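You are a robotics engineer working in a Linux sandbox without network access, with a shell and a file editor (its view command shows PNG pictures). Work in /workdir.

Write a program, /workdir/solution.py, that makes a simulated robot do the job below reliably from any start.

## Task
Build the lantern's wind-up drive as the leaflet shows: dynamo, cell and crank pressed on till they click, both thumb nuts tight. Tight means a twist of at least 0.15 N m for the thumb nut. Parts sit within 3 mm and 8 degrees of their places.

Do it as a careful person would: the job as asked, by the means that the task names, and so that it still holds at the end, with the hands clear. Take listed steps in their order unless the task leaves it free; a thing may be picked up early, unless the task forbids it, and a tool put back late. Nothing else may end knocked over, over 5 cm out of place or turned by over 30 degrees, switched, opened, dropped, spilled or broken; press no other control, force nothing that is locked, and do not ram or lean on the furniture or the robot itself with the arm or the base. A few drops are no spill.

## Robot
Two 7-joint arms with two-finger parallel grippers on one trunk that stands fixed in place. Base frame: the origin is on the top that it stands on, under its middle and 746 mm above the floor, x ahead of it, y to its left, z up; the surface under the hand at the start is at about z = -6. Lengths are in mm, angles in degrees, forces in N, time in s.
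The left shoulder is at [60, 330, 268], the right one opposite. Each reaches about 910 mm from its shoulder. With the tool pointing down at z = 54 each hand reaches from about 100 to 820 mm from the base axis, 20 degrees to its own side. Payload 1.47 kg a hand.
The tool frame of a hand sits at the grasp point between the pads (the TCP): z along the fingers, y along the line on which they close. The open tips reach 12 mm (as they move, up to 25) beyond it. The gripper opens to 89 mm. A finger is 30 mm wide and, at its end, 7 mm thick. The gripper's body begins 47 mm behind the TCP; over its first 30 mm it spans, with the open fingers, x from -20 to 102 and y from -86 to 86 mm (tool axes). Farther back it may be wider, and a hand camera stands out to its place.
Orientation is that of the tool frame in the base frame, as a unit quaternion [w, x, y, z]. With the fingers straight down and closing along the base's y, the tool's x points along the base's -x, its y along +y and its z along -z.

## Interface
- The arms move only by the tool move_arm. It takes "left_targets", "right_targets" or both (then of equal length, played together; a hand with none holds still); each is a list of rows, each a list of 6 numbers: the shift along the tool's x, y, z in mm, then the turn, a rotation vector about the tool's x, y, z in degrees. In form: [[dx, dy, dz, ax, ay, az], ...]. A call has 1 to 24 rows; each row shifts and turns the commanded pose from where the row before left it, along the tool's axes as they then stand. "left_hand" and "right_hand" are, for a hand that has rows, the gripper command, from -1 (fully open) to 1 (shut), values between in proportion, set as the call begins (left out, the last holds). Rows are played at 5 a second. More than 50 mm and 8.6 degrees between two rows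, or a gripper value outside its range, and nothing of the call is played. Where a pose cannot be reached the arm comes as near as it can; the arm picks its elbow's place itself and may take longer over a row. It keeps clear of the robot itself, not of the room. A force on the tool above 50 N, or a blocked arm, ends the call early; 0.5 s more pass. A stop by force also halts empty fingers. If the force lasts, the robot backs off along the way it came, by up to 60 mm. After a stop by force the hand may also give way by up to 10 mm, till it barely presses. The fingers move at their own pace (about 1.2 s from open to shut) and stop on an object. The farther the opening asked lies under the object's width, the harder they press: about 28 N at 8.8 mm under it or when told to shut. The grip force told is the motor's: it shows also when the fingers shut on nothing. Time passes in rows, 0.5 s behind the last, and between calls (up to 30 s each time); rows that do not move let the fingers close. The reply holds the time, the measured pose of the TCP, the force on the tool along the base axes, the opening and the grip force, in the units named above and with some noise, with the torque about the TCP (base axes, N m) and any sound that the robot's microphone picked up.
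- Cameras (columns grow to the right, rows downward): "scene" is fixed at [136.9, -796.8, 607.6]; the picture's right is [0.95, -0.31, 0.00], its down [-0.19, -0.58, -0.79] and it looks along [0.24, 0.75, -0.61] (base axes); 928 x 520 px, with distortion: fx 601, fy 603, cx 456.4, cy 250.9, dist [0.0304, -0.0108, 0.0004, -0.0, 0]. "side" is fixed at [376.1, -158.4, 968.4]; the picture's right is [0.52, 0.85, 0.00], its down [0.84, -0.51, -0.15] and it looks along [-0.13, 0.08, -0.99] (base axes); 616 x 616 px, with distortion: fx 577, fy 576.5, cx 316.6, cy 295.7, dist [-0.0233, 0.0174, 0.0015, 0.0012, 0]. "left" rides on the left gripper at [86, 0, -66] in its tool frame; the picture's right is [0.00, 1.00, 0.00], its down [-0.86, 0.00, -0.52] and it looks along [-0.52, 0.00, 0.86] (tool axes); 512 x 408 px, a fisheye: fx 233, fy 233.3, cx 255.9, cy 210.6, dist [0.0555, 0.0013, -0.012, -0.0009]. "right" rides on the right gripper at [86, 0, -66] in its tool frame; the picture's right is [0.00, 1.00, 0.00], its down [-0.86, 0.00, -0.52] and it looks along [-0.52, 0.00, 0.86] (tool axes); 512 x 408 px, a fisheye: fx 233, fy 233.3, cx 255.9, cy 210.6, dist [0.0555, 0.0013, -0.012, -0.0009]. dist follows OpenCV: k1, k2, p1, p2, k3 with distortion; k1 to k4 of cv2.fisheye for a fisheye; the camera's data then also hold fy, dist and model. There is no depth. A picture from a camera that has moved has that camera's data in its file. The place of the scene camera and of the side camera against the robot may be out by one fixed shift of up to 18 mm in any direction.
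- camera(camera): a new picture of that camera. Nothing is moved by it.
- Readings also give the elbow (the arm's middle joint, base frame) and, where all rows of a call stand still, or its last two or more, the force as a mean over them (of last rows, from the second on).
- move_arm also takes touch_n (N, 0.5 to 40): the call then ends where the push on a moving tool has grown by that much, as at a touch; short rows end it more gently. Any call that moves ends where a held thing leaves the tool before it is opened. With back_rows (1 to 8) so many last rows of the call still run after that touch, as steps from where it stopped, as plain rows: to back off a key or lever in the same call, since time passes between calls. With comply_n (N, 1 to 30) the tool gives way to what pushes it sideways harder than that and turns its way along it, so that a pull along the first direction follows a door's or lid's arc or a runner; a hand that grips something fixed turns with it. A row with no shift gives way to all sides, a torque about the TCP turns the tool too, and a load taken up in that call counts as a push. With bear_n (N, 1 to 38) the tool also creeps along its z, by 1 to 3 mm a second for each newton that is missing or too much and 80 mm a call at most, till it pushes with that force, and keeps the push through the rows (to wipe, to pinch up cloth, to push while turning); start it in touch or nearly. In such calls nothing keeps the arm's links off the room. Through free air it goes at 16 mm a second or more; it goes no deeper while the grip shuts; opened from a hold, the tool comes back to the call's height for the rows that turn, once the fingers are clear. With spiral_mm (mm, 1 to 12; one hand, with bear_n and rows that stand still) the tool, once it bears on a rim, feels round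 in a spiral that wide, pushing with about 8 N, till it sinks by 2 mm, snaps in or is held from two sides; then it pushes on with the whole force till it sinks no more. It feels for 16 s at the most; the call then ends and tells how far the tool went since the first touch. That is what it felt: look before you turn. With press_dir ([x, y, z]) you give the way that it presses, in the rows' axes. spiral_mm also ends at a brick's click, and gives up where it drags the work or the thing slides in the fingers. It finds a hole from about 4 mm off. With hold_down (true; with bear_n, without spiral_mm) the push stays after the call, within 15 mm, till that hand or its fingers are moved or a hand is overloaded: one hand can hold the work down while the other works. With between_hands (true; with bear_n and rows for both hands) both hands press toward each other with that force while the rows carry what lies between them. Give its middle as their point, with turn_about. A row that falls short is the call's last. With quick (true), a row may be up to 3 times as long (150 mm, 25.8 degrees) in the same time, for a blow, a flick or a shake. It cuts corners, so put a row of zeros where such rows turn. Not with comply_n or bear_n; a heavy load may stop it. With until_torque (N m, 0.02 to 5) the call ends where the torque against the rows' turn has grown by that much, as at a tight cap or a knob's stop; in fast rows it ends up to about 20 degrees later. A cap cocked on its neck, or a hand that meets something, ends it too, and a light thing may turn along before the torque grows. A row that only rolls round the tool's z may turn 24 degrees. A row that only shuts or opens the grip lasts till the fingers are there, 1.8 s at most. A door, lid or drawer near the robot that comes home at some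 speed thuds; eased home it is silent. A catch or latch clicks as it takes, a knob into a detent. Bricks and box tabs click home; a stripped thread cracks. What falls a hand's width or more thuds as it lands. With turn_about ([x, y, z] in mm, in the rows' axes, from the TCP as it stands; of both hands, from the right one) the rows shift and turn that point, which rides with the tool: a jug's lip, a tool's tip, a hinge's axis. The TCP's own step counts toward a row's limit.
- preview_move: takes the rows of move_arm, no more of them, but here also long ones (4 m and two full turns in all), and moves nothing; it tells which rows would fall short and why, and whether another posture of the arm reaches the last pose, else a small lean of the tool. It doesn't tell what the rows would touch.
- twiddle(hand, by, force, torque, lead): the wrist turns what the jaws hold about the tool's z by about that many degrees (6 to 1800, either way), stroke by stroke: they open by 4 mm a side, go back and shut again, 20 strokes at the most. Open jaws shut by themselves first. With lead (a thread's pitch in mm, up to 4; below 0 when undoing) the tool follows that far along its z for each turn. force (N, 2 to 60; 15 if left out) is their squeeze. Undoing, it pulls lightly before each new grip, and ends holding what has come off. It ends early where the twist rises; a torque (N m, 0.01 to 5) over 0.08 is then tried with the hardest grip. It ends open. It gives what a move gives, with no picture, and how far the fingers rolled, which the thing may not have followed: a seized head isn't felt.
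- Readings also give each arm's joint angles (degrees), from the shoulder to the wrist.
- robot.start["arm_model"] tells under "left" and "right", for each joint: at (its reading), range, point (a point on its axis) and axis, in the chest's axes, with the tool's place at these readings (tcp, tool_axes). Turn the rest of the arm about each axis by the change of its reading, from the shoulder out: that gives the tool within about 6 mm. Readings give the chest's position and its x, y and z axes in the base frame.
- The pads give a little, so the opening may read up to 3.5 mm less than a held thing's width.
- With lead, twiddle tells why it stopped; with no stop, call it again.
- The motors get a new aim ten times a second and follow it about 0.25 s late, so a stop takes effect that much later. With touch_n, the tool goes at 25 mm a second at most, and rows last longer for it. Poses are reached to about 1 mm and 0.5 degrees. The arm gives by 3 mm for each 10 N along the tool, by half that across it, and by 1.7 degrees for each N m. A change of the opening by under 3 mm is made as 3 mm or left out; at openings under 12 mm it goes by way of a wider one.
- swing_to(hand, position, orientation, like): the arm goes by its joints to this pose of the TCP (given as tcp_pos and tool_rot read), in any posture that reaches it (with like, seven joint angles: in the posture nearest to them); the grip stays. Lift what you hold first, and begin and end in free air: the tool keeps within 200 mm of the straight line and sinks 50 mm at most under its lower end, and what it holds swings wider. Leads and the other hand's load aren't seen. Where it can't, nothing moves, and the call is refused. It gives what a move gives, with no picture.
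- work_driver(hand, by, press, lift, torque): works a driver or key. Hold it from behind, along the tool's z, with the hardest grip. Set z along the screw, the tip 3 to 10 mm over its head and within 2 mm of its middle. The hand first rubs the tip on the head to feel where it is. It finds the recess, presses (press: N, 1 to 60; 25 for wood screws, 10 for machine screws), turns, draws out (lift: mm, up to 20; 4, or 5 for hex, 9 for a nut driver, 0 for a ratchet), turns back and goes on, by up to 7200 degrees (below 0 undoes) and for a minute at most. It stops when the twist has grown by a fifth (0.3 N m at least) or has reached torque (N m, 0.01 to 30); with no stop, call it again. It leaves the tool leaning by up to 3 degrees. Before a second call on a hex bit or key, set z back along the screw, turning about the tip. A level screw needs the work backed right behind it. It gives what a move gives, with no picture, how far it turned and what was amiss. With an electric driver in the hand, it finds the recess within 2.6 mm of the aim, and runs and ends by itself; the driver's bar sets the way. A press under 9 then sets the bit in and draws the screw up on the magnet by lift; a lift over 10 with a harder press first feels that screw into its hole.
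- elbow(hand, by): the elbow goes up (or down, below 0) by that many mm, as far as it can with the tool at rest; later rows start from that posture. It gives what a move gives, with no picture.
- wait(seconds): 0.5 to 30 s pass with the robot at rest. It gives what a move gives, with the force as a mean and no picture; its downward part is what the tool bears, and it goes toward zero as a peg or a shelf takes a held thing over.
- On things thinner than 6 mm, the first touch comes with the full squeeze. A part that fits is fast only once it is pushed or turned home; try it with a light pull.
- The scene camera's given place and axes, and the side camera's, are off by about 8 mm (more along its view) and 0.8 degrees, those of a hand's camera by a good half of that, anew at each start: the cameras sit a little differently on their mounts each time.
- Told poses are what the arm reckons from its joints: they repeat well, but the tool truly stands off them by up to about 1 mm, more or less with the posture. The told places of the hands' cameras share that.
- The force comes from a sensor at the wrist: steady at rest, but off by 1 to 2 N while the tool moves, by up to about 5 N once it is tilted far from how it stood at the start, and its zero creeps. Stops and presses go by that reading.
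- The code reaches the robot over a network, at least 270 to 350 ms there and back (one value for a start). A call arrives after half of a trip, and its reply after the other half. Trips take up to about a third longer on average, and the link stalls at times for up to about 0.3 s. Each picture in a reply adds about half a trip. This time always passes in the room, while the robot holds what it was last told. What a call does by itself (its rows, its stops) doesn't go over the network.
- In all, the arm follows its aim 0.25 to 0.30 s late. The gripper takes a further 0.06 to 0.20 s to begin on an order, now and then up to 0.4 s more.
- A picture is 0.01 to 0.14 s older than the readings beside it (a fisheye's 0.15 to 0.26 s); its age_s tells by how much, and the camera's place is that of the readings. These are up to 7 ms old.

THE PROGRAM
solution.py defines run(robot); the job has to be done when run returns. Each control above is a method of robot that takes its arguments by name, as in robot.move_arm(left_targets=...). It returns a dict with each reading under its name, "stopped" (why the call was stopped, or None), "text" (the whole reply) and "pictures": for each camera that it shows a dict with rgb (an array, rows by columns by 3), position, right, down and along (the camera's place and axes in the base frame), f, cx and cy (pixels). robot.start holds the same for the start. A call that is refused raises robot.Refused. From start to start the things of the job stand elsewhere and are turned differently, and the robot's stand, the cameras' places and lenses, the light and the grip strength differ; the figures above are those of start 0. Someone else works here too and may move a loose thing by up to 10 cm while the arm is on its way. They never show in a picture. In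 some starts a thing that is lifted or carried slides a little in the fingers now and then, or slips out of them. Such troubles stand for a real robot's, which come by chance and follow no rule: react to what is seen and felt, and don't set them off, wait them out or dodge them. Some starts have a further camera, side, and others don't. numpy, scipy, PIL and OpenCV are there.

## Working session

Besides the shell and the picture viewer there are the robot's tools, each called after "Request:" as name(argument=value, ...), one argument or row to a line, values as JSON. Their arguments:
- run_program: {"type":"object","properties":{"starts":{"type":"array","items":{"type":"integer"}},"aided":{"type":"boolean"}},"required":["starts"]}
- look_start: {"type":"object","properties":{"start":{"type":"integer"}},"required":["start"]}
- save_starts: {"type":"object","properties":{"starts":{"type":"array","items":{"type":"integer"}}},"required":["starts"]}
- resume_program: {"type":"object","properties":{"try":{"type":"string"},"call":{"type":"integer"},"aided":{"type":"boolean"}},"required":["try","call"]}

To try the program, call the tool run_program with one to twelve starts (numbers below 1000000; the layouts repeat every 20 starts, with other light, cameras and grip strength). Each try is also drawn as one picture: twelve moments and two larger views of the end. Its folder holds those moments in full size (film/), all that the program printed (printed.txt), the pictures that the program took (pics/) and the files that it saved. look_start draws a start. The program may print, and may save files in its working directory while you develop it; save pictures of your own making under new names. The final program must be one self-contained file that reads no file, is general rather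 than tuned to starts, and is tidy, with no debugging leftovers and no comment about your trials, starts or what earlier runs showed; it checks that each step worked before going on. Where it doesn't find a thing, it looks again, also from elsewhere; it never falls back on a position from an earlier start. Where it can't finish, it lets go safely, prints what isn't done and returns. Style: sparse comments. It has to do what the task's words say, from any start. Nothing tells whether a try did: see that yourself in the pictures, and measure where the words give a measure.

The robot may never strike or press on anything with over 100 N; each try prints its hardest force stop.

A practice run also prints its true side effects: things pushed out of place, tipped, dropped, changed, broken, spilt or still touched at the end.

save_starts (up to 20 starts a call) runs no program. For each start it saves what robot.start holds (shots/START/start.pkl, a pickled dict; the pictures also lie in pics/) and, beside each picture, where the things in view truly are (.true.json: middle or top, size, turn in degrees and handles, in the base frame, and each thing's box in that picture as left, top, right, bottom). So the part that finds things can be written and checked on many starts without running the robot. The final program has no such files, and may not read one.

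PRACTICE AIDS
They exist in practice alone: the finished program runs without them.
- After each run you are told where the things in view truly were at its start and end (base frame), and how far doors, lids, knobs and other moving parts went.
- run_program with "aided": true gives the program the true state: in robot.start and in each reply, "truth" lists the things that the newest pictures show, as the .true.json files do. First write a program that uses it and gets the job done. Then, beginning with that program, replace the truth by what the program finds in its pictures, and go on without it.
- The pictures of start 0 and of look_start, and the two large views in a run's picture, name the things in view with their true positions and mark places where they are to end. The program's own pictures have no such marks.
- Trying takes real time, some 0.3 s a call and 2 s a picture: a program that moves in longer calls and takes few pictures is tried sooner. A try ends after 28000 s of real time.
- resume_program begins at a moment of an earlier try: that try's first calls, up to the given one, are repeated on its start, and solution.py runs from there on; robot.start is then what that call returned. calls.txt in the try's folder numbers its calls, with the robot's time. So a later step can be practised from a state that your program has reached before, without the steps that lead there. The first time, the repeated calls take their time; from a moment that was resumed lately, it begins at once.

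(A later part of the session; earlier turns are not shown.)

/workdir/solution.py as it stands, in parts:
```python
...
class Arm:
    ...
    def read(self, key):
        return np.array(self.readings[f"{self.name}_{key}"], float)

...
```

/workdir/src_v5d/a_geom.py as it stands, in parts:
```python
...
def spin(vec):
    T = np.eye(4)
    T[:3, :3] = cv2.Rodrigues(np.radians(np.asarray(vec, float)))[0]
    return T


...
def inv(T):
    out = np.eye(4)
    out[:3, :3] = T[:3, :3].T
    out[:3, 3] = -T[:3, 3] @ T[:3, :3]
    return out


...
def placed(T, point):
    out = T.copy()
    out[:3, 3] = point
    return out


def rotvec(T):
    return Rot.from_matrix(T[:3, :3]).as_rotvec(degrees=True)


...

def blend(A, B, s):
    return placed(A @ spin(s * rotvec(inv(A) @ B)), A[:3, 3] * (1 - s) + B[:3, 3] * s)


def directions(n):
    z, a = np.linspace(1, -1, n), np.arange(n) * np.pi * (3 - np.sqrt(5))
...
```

```bash
cd /workdir && cat src/e_see.py src/f_find.py
```

```text
# ---------------------------------------------------------------- seeing

def edge_maps(img, slack, rough=0.0):
    """How near each pixel lies to a clear edge, for eight directions of the edge's normal."""
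    uv = np.stack(np.meshgrid(np.arange(img.shape[1]), np.arange(img.shape[0])), -1).astype(np.float32)
    img = cv2.GaussianBlur(img, (0, 0), 0.6 + rough)
    dx, dy = (cv2.Sobel(img, -1, *d) / 8 * (1 + rough / 2) for d in ((1, 0), (0, 1)))
    ways = [np.array([np.cos(a), np.sin(a)], np.float32) for a in np.arange(8) * np.pi / 8]
    slopes, maps = [norm(dx * a + dy * b) for a, b in ways], []
    for k, (way, slope) in enumerate(zip(ways, slopes)):
        faint = 1.5 + 0.025 * img.mean(-1) + 1.5 * slopes[k - 4]
        crest = np.maximum(slope - 0.5 * np.maximum(*(sample(slope, uv + s * (3 + rough) * way) for s in (-1, 1))), 0)
        crest *= (slope >= sample(slope, uv + way)) & (slope >= sample(slope, uv - way))
        clear = crest ** 2 / (crest ** 2 + faint ** 2)
        wide = [cv2.warpAffine(clear, np.c_[np.eye(2), np.round(s * slack * way)], clear.shape[::-1]) * np.exp(-s * s)
                for s in np.linspace(-1.5, 1.5, 2 * int(1.5 * slack) + 3)]
        maps.append(cv2.GaussianBlur(np.max(wide, 0), (0, 0), 0.7))
    return maps


def edge_layers(normals):
    return np.round(np.arctan2(normals[..., 1], normals[..., 0]) * 8 / np.pi).astype(int) % 8


class Camera:
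    """A hand camera: its lens, how it truly sits on its mount, and the board's colour as it sees it."""

    def __init__(self, pic):
        self.lens, self.fix = Lens(pic), np.eye(4)
        self.board_tint = np.array([-0.05, -0.05])


class View:
    def __init__(self, pic, camera, tool, opening):
        self.camera, self.lens, self.told, self.tool = camera, camera.lens, told_pose(pic), tool
        self.img = cv2.GaussianBlur(pic["rgb"].astype(np.float32), (0, 0), 0.6)
        self.solids = [(seen_hand(round(opening)), tool)]

    @property
    def pose(self):
        return self.told @ self.camera.fix

    @property
    def eye(self):
        return self.pose[:3, 3]

    def project(self, P):
        return self.lens.project(apply(inv(self.pose), P))

    def scale(self, point):
        return self.lens.f[0] / norm(point - self.eye)

    def sees(self, P, solids=(), margin=1.0):
        uv, eye = self.project(P), self.eye
        size = np.array(self.lens.size[::-1])
        ok = (np.abs(uv - size / 2) < size / 2 - 5).all(-1) & (norm(uv - self.lens.c) < 0.48 * size[0])
        for shape, T in self.solids + list(solids):
            ok[ok] = shape.hits(apply(inv(T), eye), (P[ok] - eye) @ T[:3, :3], margin) > 1
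        return ok

    def outline(self, shape, T, step, solids=()):
        """Visible edge points of a shape, with their pixels and normals."""
        P, along = shape.edges(apply(inv(T), self.eye), step)
        ok = self.sees(apply(T, P), solids)
        P, along = P[ok], along[ok]
        uv = self.project(apply(T, P))
        return P, uv, unit(self.project(apply(T, P + 0.1 * along)) - uv)[:, ::-1] * [1, -1]

    def snap(self, uv, normals, reach, rough=0.0):
        """Offset along each normal to the likeliest edge within reach, and how clear that edge is."""
        pad = np.ceil(reach + 1.5 + 2 * rough)
        s = np.arange(-pad, pad + 0.1, 0.5)
        line = uv[:, None] + s[:, None] * normals[:, None]
        side = normals[:, None, ::-1] * [1, -1]
        taps = [sample(self.img, line + k * side) for k in np.linspace(-1, 1, 5) * (1 + 1.3 * rough)]
        profile, sideways = np.mean(taps, 0), (taps[-1] - taps[0]) / (2 + 2.6 * rough)
        if rough:
            profile = ndimage.gaussian_filter1d(profile, 2 * rough, axis=1)
        slope, s = norm(profile[:, 2:] - profile[:, :-2]) * (1 + rough / 2), s[2:-2]
        a, b, c = slope[:, :-2], slope[:, 1:-1], slope[:, 2:]
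        faint = 2.0 + 0.03 * profile[:, 2:-2].mean(-1) + 1.5 * norm(sideways[:, 2:-2])
        clear = b * b / (b * b + faint * faint) * ((b >= a) & (b > c) & (np.abs(s) <= reach + 0.25))
        pick = np.arange(len(uv)), (clear * np.exp(-(s / reach) ** 2)).argmax(1)
        return s[pick[1]] + 0.25 * (a - c)[pick] / np.minimum((a - 2 * b + c)[pick], -1e-3), clear[pick]

    def colours(self, uv):
        """Red/green and blue/green log ratios against the board's, and brightness."""
        rgb = sample(self.img, uv) + 2
        tint = np.log(rgb[..., ::2] / rgb[..., 1:2]) - self.camera.board_tint
        return tint[..., 0], tint[..., 1], rgb.mean(-1)

    def ambient(self):
        return cv2.medianBlur(self.img.mean(-1).astype(np.uint8), 151).astype(np.float32) + 1

    def edges(self):
        return np.pad(edge_maps(self.img, 1.6), ((0, 0), (1, 1), (1, 1)))

    def on_edge(self, uv, normals):
        u, v = np.moveaxis(np.clip(np.round(uv).astype(int), -1, self.lens.size[::-1]) + 1, -1, 0)
        return self.edges[edge_layers(normals), v, u]

    def votes(self, shape, T, poses, solids=()):
        """For each pose near T, how many of the shape's edge points then lie on edges."""
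        P, _, normals = self.outline(shape, T, 1.5, solids)
        some = slice(None, None, len(P) // 250 + 1)
        uv = self.project(P[some] @ poses[:, :3, :3].transpose(0, 2, 1) + poses[:, None, :3, 3])
        return self.on_edge(uv, normals[some]).sum(1)

    def paint(self, name, uv):
        """How much each pixel looks like the paint, from -1 to 1."""
        red, blue, light = self.colours(uv)
        shade = light / (sample(self.ambient, uv) + 1)
        gold = ramp(-blue, 0.18, 0.3) * ramp(red, 0, 0.08) * ramp(red, 0.5, 0.4)
        green = ramp(-red, 0.05, 0.16) * ramp(-blue, 0.02, 0.1)
        grey = ramp(red, 0.015, 0.04) * ramp(red, 0.14, 0.09) * ramp(blue, -0.08, -0.03) * ramp(blue, 0.12, 0.08)
        return 2 * {
            "yellow": np.maximum(gold, 0.5 * ramp(light, 215, 235)),
            "brass": np.maximum(gold, 0.5 * ramp(light, 215, 235)),
            "green": green,
            "blue": ramp(blue - red, 0.07, 0.17) * ramp(blue, 0.03, 0.1),
            "white": grey * ramp(shade, 0.4, 1.0),
            "black": (0.35 + 0.65 * grey) * ramp(shade, 0.95, 0.6) * (1 - gold),
            "steel": (0.5 + 0.15 * grey) * (1 - np.maximum(gold, green)),
        }[name] - 1


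@functools.lru_cache(maxsize=None)
def seen_hand(opening):
    return Shape(boxes=[(-24, 33, -56, 56, -90, -44)] + finger_boxes(opening))


def fit_edges(views, shape, poses, spread, reaches, solids=(), rough=0.0, step=1.5):
    """Find the small vector x, about `spread` in size, for which the shape at poses(x) lies on the views' edges."""
    x, prior = np.zeros(len(spread)), np.diag(1 / np.square(spread))
    to_camera = [inv(view.pose) for view in views]
    for reach in reaches:
        found, weights = [], []
        for view, T in zip(views, poses(x)):
            P, uv, normals = view.outline(shape, T, step, solids)
            offset, clear = view.snap(uv, normals, reach, rough * view.scale(T[:3, 3]))
            found.append((P, uv + np.clip(offset, -reach, reach)[:, None] * normals, normals))
            weights.append(clear)

        def misses(x):
            return np.concatenate([((view.lens.project(apply(C @ T, P)) - uv) * normals).sum(1)
                                   for view, C, T, (P, uv, normals) in zip(views, to_camera, poses(x), found)])

        miss, dx = misses(x), 0 * x
        J = np.stack([(misses(x + 0.01 * e) - miss) / 0.01 for e in np.eye(len(x))], 1)
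        for soft in (0.8, 0.5, 0.35, 0.3, 0.3):
            JW = J.T * np.concatenate(weights) / (1 + ((miss + J @ dx) / (soft * reach)) ** 2) ** 1.5
            dx = -np.linalg.solve(JW @ J + prior * reach, JW @ miss + prior @ x * reach)
        x = x + dx
    return x


def edge_score(view, shape, T, solids=(), rough=0.0):
    """How many edge points show in the view, and their share that lies on an edge."""
    _, uv, normals = view.outline(shape, T, 1.5, solids)
    scale = view.scale(T[:3, 3])
    offset, clear = view.snap(uv, normals, 2.0 + rough, rough * scale)
    return len(uv), (clear * np.exp(-(offset / (0.5 + scale * (0.4 + 0.4 * rough))) ** 2)).sum() / max(len(uv), 1)


def slid(T, x):
    return shift(x[0], x[1], x[2]) @ T @ turn(Z, x[3])


def mean_score(views, shape, T, solids=(), rough=0.0):
    counts, scores = np.transpose([edge_score(view, shape, T, solids, rough) for view in views])
    return counts @ scores / max(counts.sum(), 1)


def likely_slides(views, shape, T, solids, reach, step=1.25, yaws=(0,), count=3):
    """The best few distinct poses of the shape slid and turned on its level."""
    axis = np.arange(-reach, reach + 0.1, step)
    moves = np.array(list(itertools.product(yaws, axis, axis)))
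    poses = np.repeat([about(T[:3, 3], turn(Z, yaw)) @ T for yaw in yaws], len(axis) ** 2, 0)
    poses[:, :2, 3] += moves[:, 1:]
    votes = sum(view.votes(shape, T, poses, solids) for view in views)
    for _ in range(count):
        best = votes.argmax()
        votes[norm(moves - moves[best]) < 2 * step] = 0
        yield poses[best]


def find_level(views, shape, T, solids=(), riders=(), reach=10.0, yaw=5.0):
    """Follow a shape that may have slid a little, with the riders (in its axes) on it: (score, pose)."""
    def hiding(pose):
        return [*solids, *((rider, pose @ place) for rider, place in riders)]

    fits = []
    for guess in (T, *likely_slides(views, shape, T, hiding(T), reach, reach / 8, np.linspace(-yaw, yaw, 15))):
        pose = slid(guess, fit_edges(views, shape, lambda x: [slid(guess, x)] * len(views), [5, 5, 0.01, 3],
                                     (4, 2.5, 1.5, 1.5), hiding(guess), step=2.0))
        fits.append((mean_score(views, shape, pose, hiding(pose)), pose))
    return max(fits, key=lambda fit: fit[0] - 0.018 * min(norm(fit[1][:3, 3] - T[:3, 3]), 5) / len(views))


def spot_frame(view):
    """Rough poses of what looks like the frame's red base."""
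    cell = 3.0
    xs, ys = np.arange(100, 700, cell), np.arange(-500, 500, cell)
    P = np.stack(np.meshgrid(xs, ys, [8.0]), -1).reshape(-1, 3)
    red, blue, _ = view.colours(view.project(P))
    mask = ((red > 0.5) & (blue > -0.45 * red) & view.sees(P)).reshape(len(ys), len(xs)).astype(np.uint8)
    for bridge in (3, 25):
        whole = cv2.morphologyEx(mask, cv2.MORPH_CLOSE, np.ones((bridge, bridge)))
        whole = cv2.morphologyEx(whole, cv2.MORPH_OPEN, np.ones((13, 13)))
        for contour in cv2.findContours(whole, cv2.RETR_EXTERNAL, cv2.CHAIN_APPROX_SIMPLE)[0]:
            (i, j), (a, b), yaw = cv2.minAreaRect(contour)
            if 185 < max(a, b) * cell < 240 and 85 < min(a, b) * cell < 120 and cv2.contourArea(contour) > 0.7 * a * b:
                yield shift(xs[0] + i * cell, ys[0] + j * cell, 2) @ turn(Z, (yaw + 90 * (b > a)) % 180 - 180)


def calibrate(views, frame):
    """Settle the mount of the views' camera and the frame's pose together."""
    camera = views[0].camera

    def mount(x):
        return shift(x[4:7]) @ spin(x[7:10])

    def poses(x):
        return [view.pose @ inv(view.pose @ mount(x)) @ slid(frame, x) for view in views]

    for reaches in ((16, 14, 12, 10, 8, 8, 6, 6, 4, 4), (3, 2, 2, 1.5, 1.5)):
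        x = fit_edges(views, FRAME, poses, [10, 10, 10, 3] + [5] * 3 + [0.5] * 3, reaches, step=3.0)
        camera.fix, frame = camera.fix @ mount(x), slid(frame, x)
    return frame


def balance(view, frame):
    """Take the camera's colour cast from the board round the frame."""
    P = apply(frame, list(itertools.product(range(-240, 241, 10), range(-110, 111, 10), [0])))
    red, blue, _ = view.colours(view.project(P[view.sees(P, [(FRAME, frame)])]))
    view.camera.board_tint = view.camera.board_tint + [np.median(red), np.median(blue)]


# ---------------------------------------------------------------- finding parts

class Patch:
    """Maps of a view around a point: edges in eight directions, then the paints of a kind."""

    def __init__(self, view, kind, centre, reach, slack):
        self.view, self.kind, self.centre = view, kind, centre
        self.ring = apply(align(Z, centre - view.eye), [turn(Z, a)[:3, 0] for a in np.arange(16) * 22.5]) * (kind.radius + 3)
        scale = view.scale(centre)
        half = int(1.25 * scale * (kind.radius + 1.8 * reach)) + 6
        self.corner, self.size = np.round(view.project(centre)) - half, 2 * half + 1
        uv = np.stack(np.meshgrid(np.arange(self.size), np.arange(self.size)), -1).astype(np.float32)
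        maps = edge_maps(sample(view.img, uv + self.corner), slack * scale, kind.rough * scale)
        self.maps = np.array(maps + [view.paint(name, uv + self.corner) for name in kind.paints], np.float32).ravel()

    def index(self, uv):
        return np.round(uv).astype(int) @ [1, self.size]

    def scores(self, T, offsets, solids):
        """Edge and paint agreement of the kind at T, for each shift of T."""
        view, kind = self.view, self.kind
        moves = self.index(view.project(self.centre + offsets) - view.project(self.centre))

        def total(layers, uv):
            at = self.index(uv - self.corner) + layers * self.size ** 2
            return self.maps.take(at[:, None] + moves, mode="clip").sum(0)

        _, uv, normals = view.outline(kind.shape, T, kind.radius / 8, solids)
        edges = (total(edge_layers(normals), uv) - 0.1 * len(uv)) / 60
        P, pieces, area = kind.faces(apply(inv(T), view.eye))
        shown = view.sees(apply(T, P), solids)
        inside = total(8 + pieces[shown], view.project(apply(T, P[shown]))) * area / kind.area
        ring = self.ring + apply(T, kind.middle)
        ring = ring[view.sees(ring, solids) & (kind.colour != "steel")]
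        outside = (total(8 + kind.paints.index(kind.colour), view.project(ring)) + len(ring)) / 32
        return edges + 0.6 * (inside - outside)


def nudged(kind, T, x):
    return shift(x[:3]) @ about(apply(T, kind.middle), spin(x[3:6])) @ T


def fit_part(views, kind, T, solids, spread=(4, 4, 4, 15, 15, 15), reaches=(4, 3, 2, 1.5)):
    """Each view may stand a little off its told place."""
    def poses(x):
        pose = nudged(kind, T, x)
        return [shift(own) @ pose for own in x[6:].reshape(-1, 3)]

    spread = list(spread) + [0.1] * 3 * len(views)
    return nudged(kind, T, fit_edges(views, kind.shape, poses, spread, reaches, solids, kind.rough))


def match_part(views, kind, centre, solids, space, reach=10.0):
    """The pose of the kind near the centre that suits all views best: (score, pose)."""
    def unsupported(T):
        low = space.room(apply(T, kind.points[::3]), 18).min()
        return 0.05 * max(-low - 3, 0) + 0.02 * np.clip(low - 8, 0, 10) + 0.15 * (T[2, 2] < -0.6)

    slack = max(2.0, reach / 6)
    axis = np.arange(-reach, reach + 0.1, slack)
    offsets = np.array([o for o in itertools.product(axis, repeat=3) if norm(o) < 1.2 * reach])
    patches = [Patch(view, kind, centre, reach, slack) for view in views]
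    rough = []
    for R in kind.attitudes:
        T = shift(centre) @ R @ shift(-kind.middle)
        score = np.mean([patch.scores(T, offsets, solids) for patch in patches], 0)
        T = shift(offsets[score.argmax()]) @ T
        rough.append((score.max() - unsupported(T), T))
    patches = [Patch(view, kind, centre, reach, 0.8) for view in views]
    fits = [fit_part(views, kind, T, solids) for _, T in sorted(rough, key=lambda r: -r[0])[:8]]
    return max(((np.mean([patch.scores(T, np.zeros((1, 3)), solids) for patch in patches]) - unsupported(T), T)
                for T in fits), key=lambda f: f[0])


def is_rod(kind, T):
    """Whether the part is an axle that lies."""
    return kind is AXLE and abs(T[2, 2]) < 0.84


def glint(views, centres, ways, solids):
    """For each lying axle, how clearly a steel-grey streak, by its light or its tint, runs along it and stops at its ends."""
    along, across = np.arange(-44, 45, 2.0), np.array([-5.5, -4, -2.5, 0, 2.5, 4, 5.5])
    P, inside = centres[:, None] + along[:, None] * ways[:, None], np.abs(along) < AXLE.height / 2
    streak = shown = 0
    for view in views:
        uv = view.project(P[:, :, None] + across[:, None] * unit(np.cross(ways, view.eye - centres))[:, None, None])
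        red, blue = ndimage.gaussian_filter1d([view.colours(uv)[0], np.log(sample(view.img, uv)[..., 2] + 5)], 0.8, axis=2)
        light = blue[..., 3] - np.maximum(blue[..., :3].min(-1), blue[..., 4:].min(-1))
        tint = np.maximum(red[..., 3] - red[..., ::6].max(-1), (red[..., ::6].min(-1) - red[..., 3]) / 4)
        cues = np.tanh(np.maximum([(light - 0.03) / 0.2, (tint - 0.008) / 0.03], 0))
        seen, grey = view.sees(P + 3 * Z, solids), ramp(red[..., 3], 0.4, 0.15) * ramp(red[..., 3], 0, 0.03)
        streak, shown = streak + seen * grey * (1 - (1 - 0.7 * cues).prod(0)), shown + seen
    on, *ends = (streak[:, part].sum(1) / (shown[:, part].sum(1) + 0.3 * part.sum())
                 for part in (inside, ~inside & (along < 0), ~inside & (along > 0)))
    return on - 0.5 * sum(ends)


def match_rod(views, T, solids, space):
    """The pose near T of a lying axle, with something under each of its halves: (score, pose)."""
    rng, halves = np.random.default_rng(0), np.outer([-1, 1], np.arange(0, 33, 4.0))[..., None]
    best = apply(T, [[0 * Z, AXLE.height * Z]])
    for spread in (8, 6, 4, 3, 2, 1.5, 1, 0.5):
        moves = rng.normal(0, 1, (250, 1, 3)) + rng.normal(0, [1, 1, 2], (250, 2, 3)) + rng.normal(0, 2, (250, 1, 1)) * T[:3, 2]
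        tries = np.vstack([best, rng.choice(best, 250) + rng.uniform(0, 0.8 * spread, (250, 1, 1)) * moves])
        centres, ways = tries.mean(1), unit(tries[:, 1] - tries[:, 0])
        P = centres[:, None, None] + halves * ways[:, None, None]
        gaps = np.clip(space.room(P, 20), 2, space.height(P)).min(2) - AXLE.width / 2
        scores = glint(views, centres + Z, ways, solids) - 0.04 * np.abs(np.minimum(gaps, 2 + 0.2 * gaps)).sum(1)
        best = tries[np.argsort(-scores)[:8]]
    return scores.max(), shift(best[0].mean(0)) @ align(Z, best[0, 1] - best[0, 0]) @ shift(-AXLE.middle)


def match_outline(views, kind, T, solids, space):
    """The pose near T of a bare steel part: (score, pose)."""
    def agreement(T, hiding=()):
        return mean_score(views, kind.shape, T, [*solids, *hiding])

    def best_fit(T, play, rest=lambda kind, T: T):
        guesses = T, *likely_slides(views, kind.shape, T, solids, 10, yaws=(0,) if kind is AXLE else np.linspace(-7, 7, 15))
        return max((rest(kind, fit_part(views, kind, guess, solids, (3, 3, play, play, play, 3))) for guess in guesses),
                   key=agreement)

    def redness(P):
        return np.mean([(view.colours(view.project(P))[0] > 0.45) & view.sees(P, solids) for view in views])

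    if is_rod(kind, T):
        return match_rod(views, T, solids, space)
    if kind is AXLE:
        T = best_fit(T, 1)
        return agreement(T) - 0.4 * redness(apply(T, [kind.height * Z])), T
    # Shadows blur the height, so a pose on the ground is preferred.
    free, T = best_fit(T, 4), best_fit(space.settled(kind, T), 0.01, space.settled)
    if agreement(free) > agreement(T) + 0.15 and abs(space.room(apply(free, kind.points), 9).min()) < 3:
        T = free
    T = max(T, T @ turn(Z, 180), key=agreement)
    # Edges that run on past the ends, or have red between them, are the frame's or the board's.
    beyond = max(agreement(T @ shift(way * X), [(kind.shape, T)]) for way in (25, -25))
    return agreement(T) - beyond - 0.6 * redness(apply(T, kind.points[::5])), T


def match_edge(views, kind, ends, solids, space):
    """The pose of a bar that has a long side on an edge: (score, pose)."""
    line, spare = shift(ends.mean(0)) @ align(Z, ends[1] - ends[0]), kind.radius - norm(ends[1] - ends[0]) / 2
    poses = [line @ turn(Z, roll) @ shift(0, kind.width / 2 - 1, slide) @ turn(Y, 90) @ shift(-kind.middle)
             for roll, slide in itertools.product(range(0, 360, 12), (0, -spare, spare))]
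    best = max(poses, key=lambda T: mean_score(views, kind.shape, T, solids, 0.6))
    return match_outline(views, kind, best, solids, space)


def straight_edges(view, level, solids):
    """The ends of the straight edges that a view shows, thrown onto a level."""
    corner = np.array([*view.eye[:2] - 300, level])
    P = corner + np.stack(np.meshgrid(np.arange(600), np.arange(600), [0]), -1)[:, :, 0]
    found = cv2.createLineSegmentDetector().detect(sample(view.img, view.project(P)).mean(-1).astype(np.uint8))[0]
    edges = corner + np.reshape([] if found is None else found, (-1, 2, 2)) @ [X, Y]
    return [ends for ends in edges if norm(ends[1] - ends[0]) > 25 and view.sees(np.linspace(*ends, 8), solids, 0.5).sum() > 4]


def distinct(options, count):
    """The best few of (merit, place, clue) that lie apart."""
    places = []
    for _, place, clue in sorted(options, key=lambda option: -option[0]):
        if len(places) < count and all(norm(place - other) > 8 for other in places):
            places.append(place)
            yield place, clue


def lying_axles(views, space, solids):
    """Poses along the straight edges of single views that have a glint beside them."""
    found = []
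    for view in views:
        poses = np.reshape([shift(ends.mean(0) + aside * unit(np.cross(Z, ends[1] - ends[0])))
                            @ align(Z, ends[1] - ends[0]) @ shift(0, 0, end * (AXLE.height - norm(ends[1] - ends[0])) / 2)
                            for ends in straight_edges(view, space.board[2, 3] + 7, solids)
                            for aside, end in itertools.product((-2.5, -1, 1, 2.5), (-1, 1))], (-1, 4, 4))
        scores = glint([view], poses[:, :3, 3], poses[:, :3, 2], solids)
        found += [(score, T[:3, 3], T @ shift(-AXLE.middle)) for score, T in zip(scores, poses) if score > 0.12]
    return distinct(found, 8)


def standing_axles(views, near, space):
    """Poses upright on the ground about a place, or cocked in a bush, at which all views show an axle's sides and top."""
    grid = np.stack(np.meshgrid(*[np.arange(-100, 100, 1.25)] * 2, [8]), -1).reshape(-1, 3)
    feet = grid + [*near[:2], space.board[2, 3]]
    feet = (feet - space.falls(feet)[:, None] * Z)[(space.room(feet + 50 * Z, 9) > 8) & (space.leaflet_gap(feet) > 3)]
    leans = unit(grid[norm(grid) < 28] + 52 * Z)
    cocked = [(mouth - way * 1.8 / max(norm(way[:2]), 0.09), way) for mouth in apply(space.board, HOLDERS.circles[:, [0, 1, 3]])
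              if space.room(mouth + 20 * Z, 9) > 8 for way in leans]
    feet, ways = np.split(np.array([(foot, Z) for foot in feet] + cocked), 2, 1)
    tops, rim, scores = feet + AXLE.height * ways, np.array([3 * turn(Z, a)[:3, 0] for a in range(0, 360, 45)]), 1.0
    for view in views:
        P, side = feet + np.arange(24, 66, 4)[:, None] * ways, 3 * unit(np.cross(ways, view.eye - feet))
        sides, caps = view.project(np.stack([P - side, P + side])), view.project(tops + rim)
        scores *= view.on_edge(sides, sides[1] - sides[0]).mean((0, 2)) * view.on_edge(caps, caps - view.project(tops)).mean(1)
    return distinct([(scores[i], (feet + tops)[i, 0] / 2, shift(feet[i, 0]) @ align(Z, ways[i, 0]))
                     for i in np.argsort(-scores)[:200]], 2)


def plate_edges(views, space, solids):
    """Straight edges on the ground or on things that two views agree on, those of the plate's length first."""
    sights = [(view.eye, *ends - view.eye) for view in views for ends in straight_edges(view, space.board[2, 3] + 12, solids)]
    eyes, rays = np.split(np.reshape(sights, (-1, 3, 3)), [1], 1)
    normals, found = unit(np.cross(rays[:, :1], rays[:, 1:])), []
    for eye, ray, normal in zip(eyes, rays, normals):
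        with np.errstate(all="ignore"):
            mine = eye + ray * (((eyes - eye) * normals).sum(2) / (ray * normals).sum(2))[..., None]
            theirs = eyes + rays * (((eye - eyes) * normal).sum(2) / (rays * normal).sum(2))[..., None]
            doubts = np.minimum(norm(mine - theirs).sum(1), norm(mine - theirs[:, ::-1]).sum(1))
            doubts += np.abs(norm(mine[:, 1] - mine[:, 0]) - 2 * PLATE.radius)
        likely = (doubts < 1.4 * PLATE.radius) & (np.abs(normals[:, 0] @ normal[0]) < 0.98)
        found += [(-doubt, ends.mean(0), ends) for doubt, ends in zip(doubts[likely], mine[likely])
                  if -5 < space.room(ends, 30).min() < 30]
    return distinct(found, 15)


def painted_places(views, kind, space, solids, decoys):
    """Places on the ground or on things where several views agree on the kind's paint, the clearest first."""
    cell, most = 4.0, {DYNAMO: 30, NUT: 20, CELL: 20}.get(kind, 13)
    grid = np.meshgrid(np.arange(-660, 661, cell), np.arange(-380, 280, cell), np.arange(0, 90, 9.0))
    grid = apply(space.board, np.stack(grid, -1))
    near = (space.room(grid, most) < most) & (space.leaflet_gap(grid) > -3)
    P = grid[near]
    votes = np.array([np.maximum(view.paint(kind.colour, view.project(P)), 0) for view in views])
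    shown = np.tile(votes.max(0) > 0.05, (len(views), 1))
    for view, ok in zip(views, shown):
        feet = view.eye + (P[ok] - view.eye) * (space.board[2, 3] - view.eye[2]) / (P[ok] - view.eye)[:, 2:]
        ok[ok] = view.sees(P[ok], solids, 0.0) & view.sees(feet, decoys, 5.0)
    heat, blur = np.zeros(near.shape), (4.5 if kind.colour == "brass" else 0.33 * kind.radius) / cell
    heat[near] = (votes * shown).sum(0) / (shown.sum(0) + 1)
    heat = ndimage.gaussian_filter(heat, (blur, blur, 0))
    heat -= ndimage.gaussian_filter(heat, (4 * blur, 4 * blur, 0))
    while heat.max() > 0.09:
        best = grid[np.unravel_index(heat.argmax(), heat.shape)]
        heat[norm((grid - best)[..., :2]) < kind.radius + 8] = 0
        yield best, best


def telling_views(views, point, solids, count=4):
    """A few near views that see the point from different sides."""
    ring = point + 10 * np.array([X, Y, -X, -Y, Z])
    left, chosen = [view for view in views if view.sees(ring, solids).sum() > 3], []
    while left and len(chosen) < count:
        chosen.append(max(left, key=lambda view: view.scale(point) * min(
            [35] + [angle(view.eye - point, other.eye - point) for other in chosen])))
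        left.remove(chosen[-1])
    return chosen


def capped(views, T):
    """The cell's pose, turned end for end if its silver cap shows at the other end."""
    disc, wrong = np.array(list(itertools.product((-3, 0, 3), (-3, 0, 3), [0]))), 0
    for view, end in itertools.product(views, (0, 1)):
        P, side = apply(T, disc + end * CELL.height * Z), 2 * end - 1
        wrong += side * max(side * unit(view.eye - P[4]) @ T[:3, 2] - 0.15, 0) * view.paint("green", view.project(P)).mean()
    return T @ about(CELL.middle, turn(X, 180)) if wrong > 0 else T


def gapes(view, mouth, solids):
    """Whether a boss shows its dark, empty bore."""
    ring = np.array([turn(Z, a)[:3, 0] for a in range(0, 360, 30)])
    bore, rim = (np.median(sample(view.img, view.project(mouth + r * ring))[:, 0]) for r in (1.2, 4.4))
    return bore < 0.6 * rim and view.sees(mouth + 2 * Z + ring, solids, 0.5).all()


def fit_held(view, kind, held):
    """Where a part now sits between the pads, in tool axes. An axle that was taken lying is least sure lengthwise."""
    spread = (0.05, 0.2, 1.0) if is_rod(kind, held) else (0.3, 0.3, 0.03)
    return held @ shift(fit_edges([view], kind.shape, lambda x: [view.tool @ held @ shift(x)], spread, (3, 2, 1.5, 1.5), (),
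                                  kind.rough, 1.0))
```

```bash
cd /workdir && grep -ln "blend" *.py | head; python3 - <<'EOF'
p='src/a_geom.py'
s=open(p).read()
a='''def blend(A, B, s):
    return placed(A @ spin(s * rotvec(inv(A) @ B)), A[:3, 3] * (1 - s) + B[:3, 3] * s)


'''
assert a in s
open(p,'w').write(s.replace(a,''))
EOF
sh final.sh; cp solution.py final_v6.py; sed -n '/def insert/,/def is_in_boss/p' solution.py; tail -16 solution.py
```

```text
solution.py
unused: ['_', 'run']
undefined: []
lines 2185 longest 128
17:# ---------------------------------------------------------------- geometry
189:# ---------------------------------------------------------------- pictures
228:# ---------------------------------------------------------------- the kit
229:# Frame axes: x along the gear train towards the crank, y towards the leaflet, z up from the board.
316:# ---------------------------------------------------------------- arms
518:# ---------------------------------------------------------------- free ways
770:# ---------------------------------------------------------------- seeing
1010:# ---------------------------------------------------------------- finding parts
1140:    # Shadows blur the height, so a pose on the ground is preferred.
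1145:    # Edges that run on past the ends, or have red between them, are the frame's or the board's.
1281:# ---------------------------------------------------------------- what stands where
1579:# ---------------------------------------------------------------- grasps
1803:# ---------------------------------------------------------------- the job
2150:                print(f"Trying again: {trouble}")
2180:        print("Done: the drive is built, its three press fits have clicked and both nuts are tight.")
2183:        print(f"Stopped because {trouble}. Not fitted: {left}.")
    def insert(self, arm, seat, goal, probes):
        """Lower the part onto its seat. Where it bears on a rim, lift it and try beside, the way the rim pushed."""
        def left():
            return self.offset(seat, arm.pose @ arm.load.held)[2, 3]

        def slides_on():
            if left() > 1 and seat.kind is not NUT:
                arm.rise(-left() - 1, 4.0, touch_n=5)
            for _ in range(3):
                if left() > 1.5 and seat.depth > 12:
                    arm.push(8)
                    arm.rise(-left() - 1, 4.0, touch_n=5)
            return seat.depth < 12 or left() < seat.depth - 12

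        home, rim = self.frame @ goal @ inv(arm.load.held), seat.depth
        free, untried, hints = arm.read("ft_force"), list(PROBES), []
        for _ in range(probes):
            aside = untried.pop(np.argmin(norm(untried - np.mean(hints, 0)) + 0.8 * norm(untried)) if hints else 0)
            for up, step in ((left() - 1, 5), (seat.depth + 4.5, 2), (seat.depth + 2, 2), (seat.depth - 3.4, 1)):
                if up < left() - 0.5 and arm.steer(shift(*aside, up) @ home, step, touch_n=3.5):
                    break
            if left() > seat.depth - 2.1:
                hints.append(aside + 1.5 * unit((arm.push(8)[1] - free)[:2]))
            if left() < rim - 2.1 and slides_on():
                return True
            rim = np.clip(left(), rim, seat.depth + 2.5)
            arm.rise(max(seat.depth - left(), 0) + 4, 2.0)
        return False

    def is_in_boss(self, arm, seat):
        for arm in (self.arm, self.other(self.arm)) if self.frame is not None else ():
            with contextlib.suppress(Trouble):
                self.empty_hand(arm)
                self.park(arm, self.space())


def run(robot):
    job = Job(robot)
    try:
        job.build()
        print("Done: the drive is built, its three press fits have clicked and both nuts are tight.")
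    except Trouble as trouble:
        left = ", ".join(seat.kind.name for seat in SEATS if seat not in job.done)
        print(f"Stopped because {trouble}. Not fitted: {left}.")
    finally:
        job.stand_clear()
```

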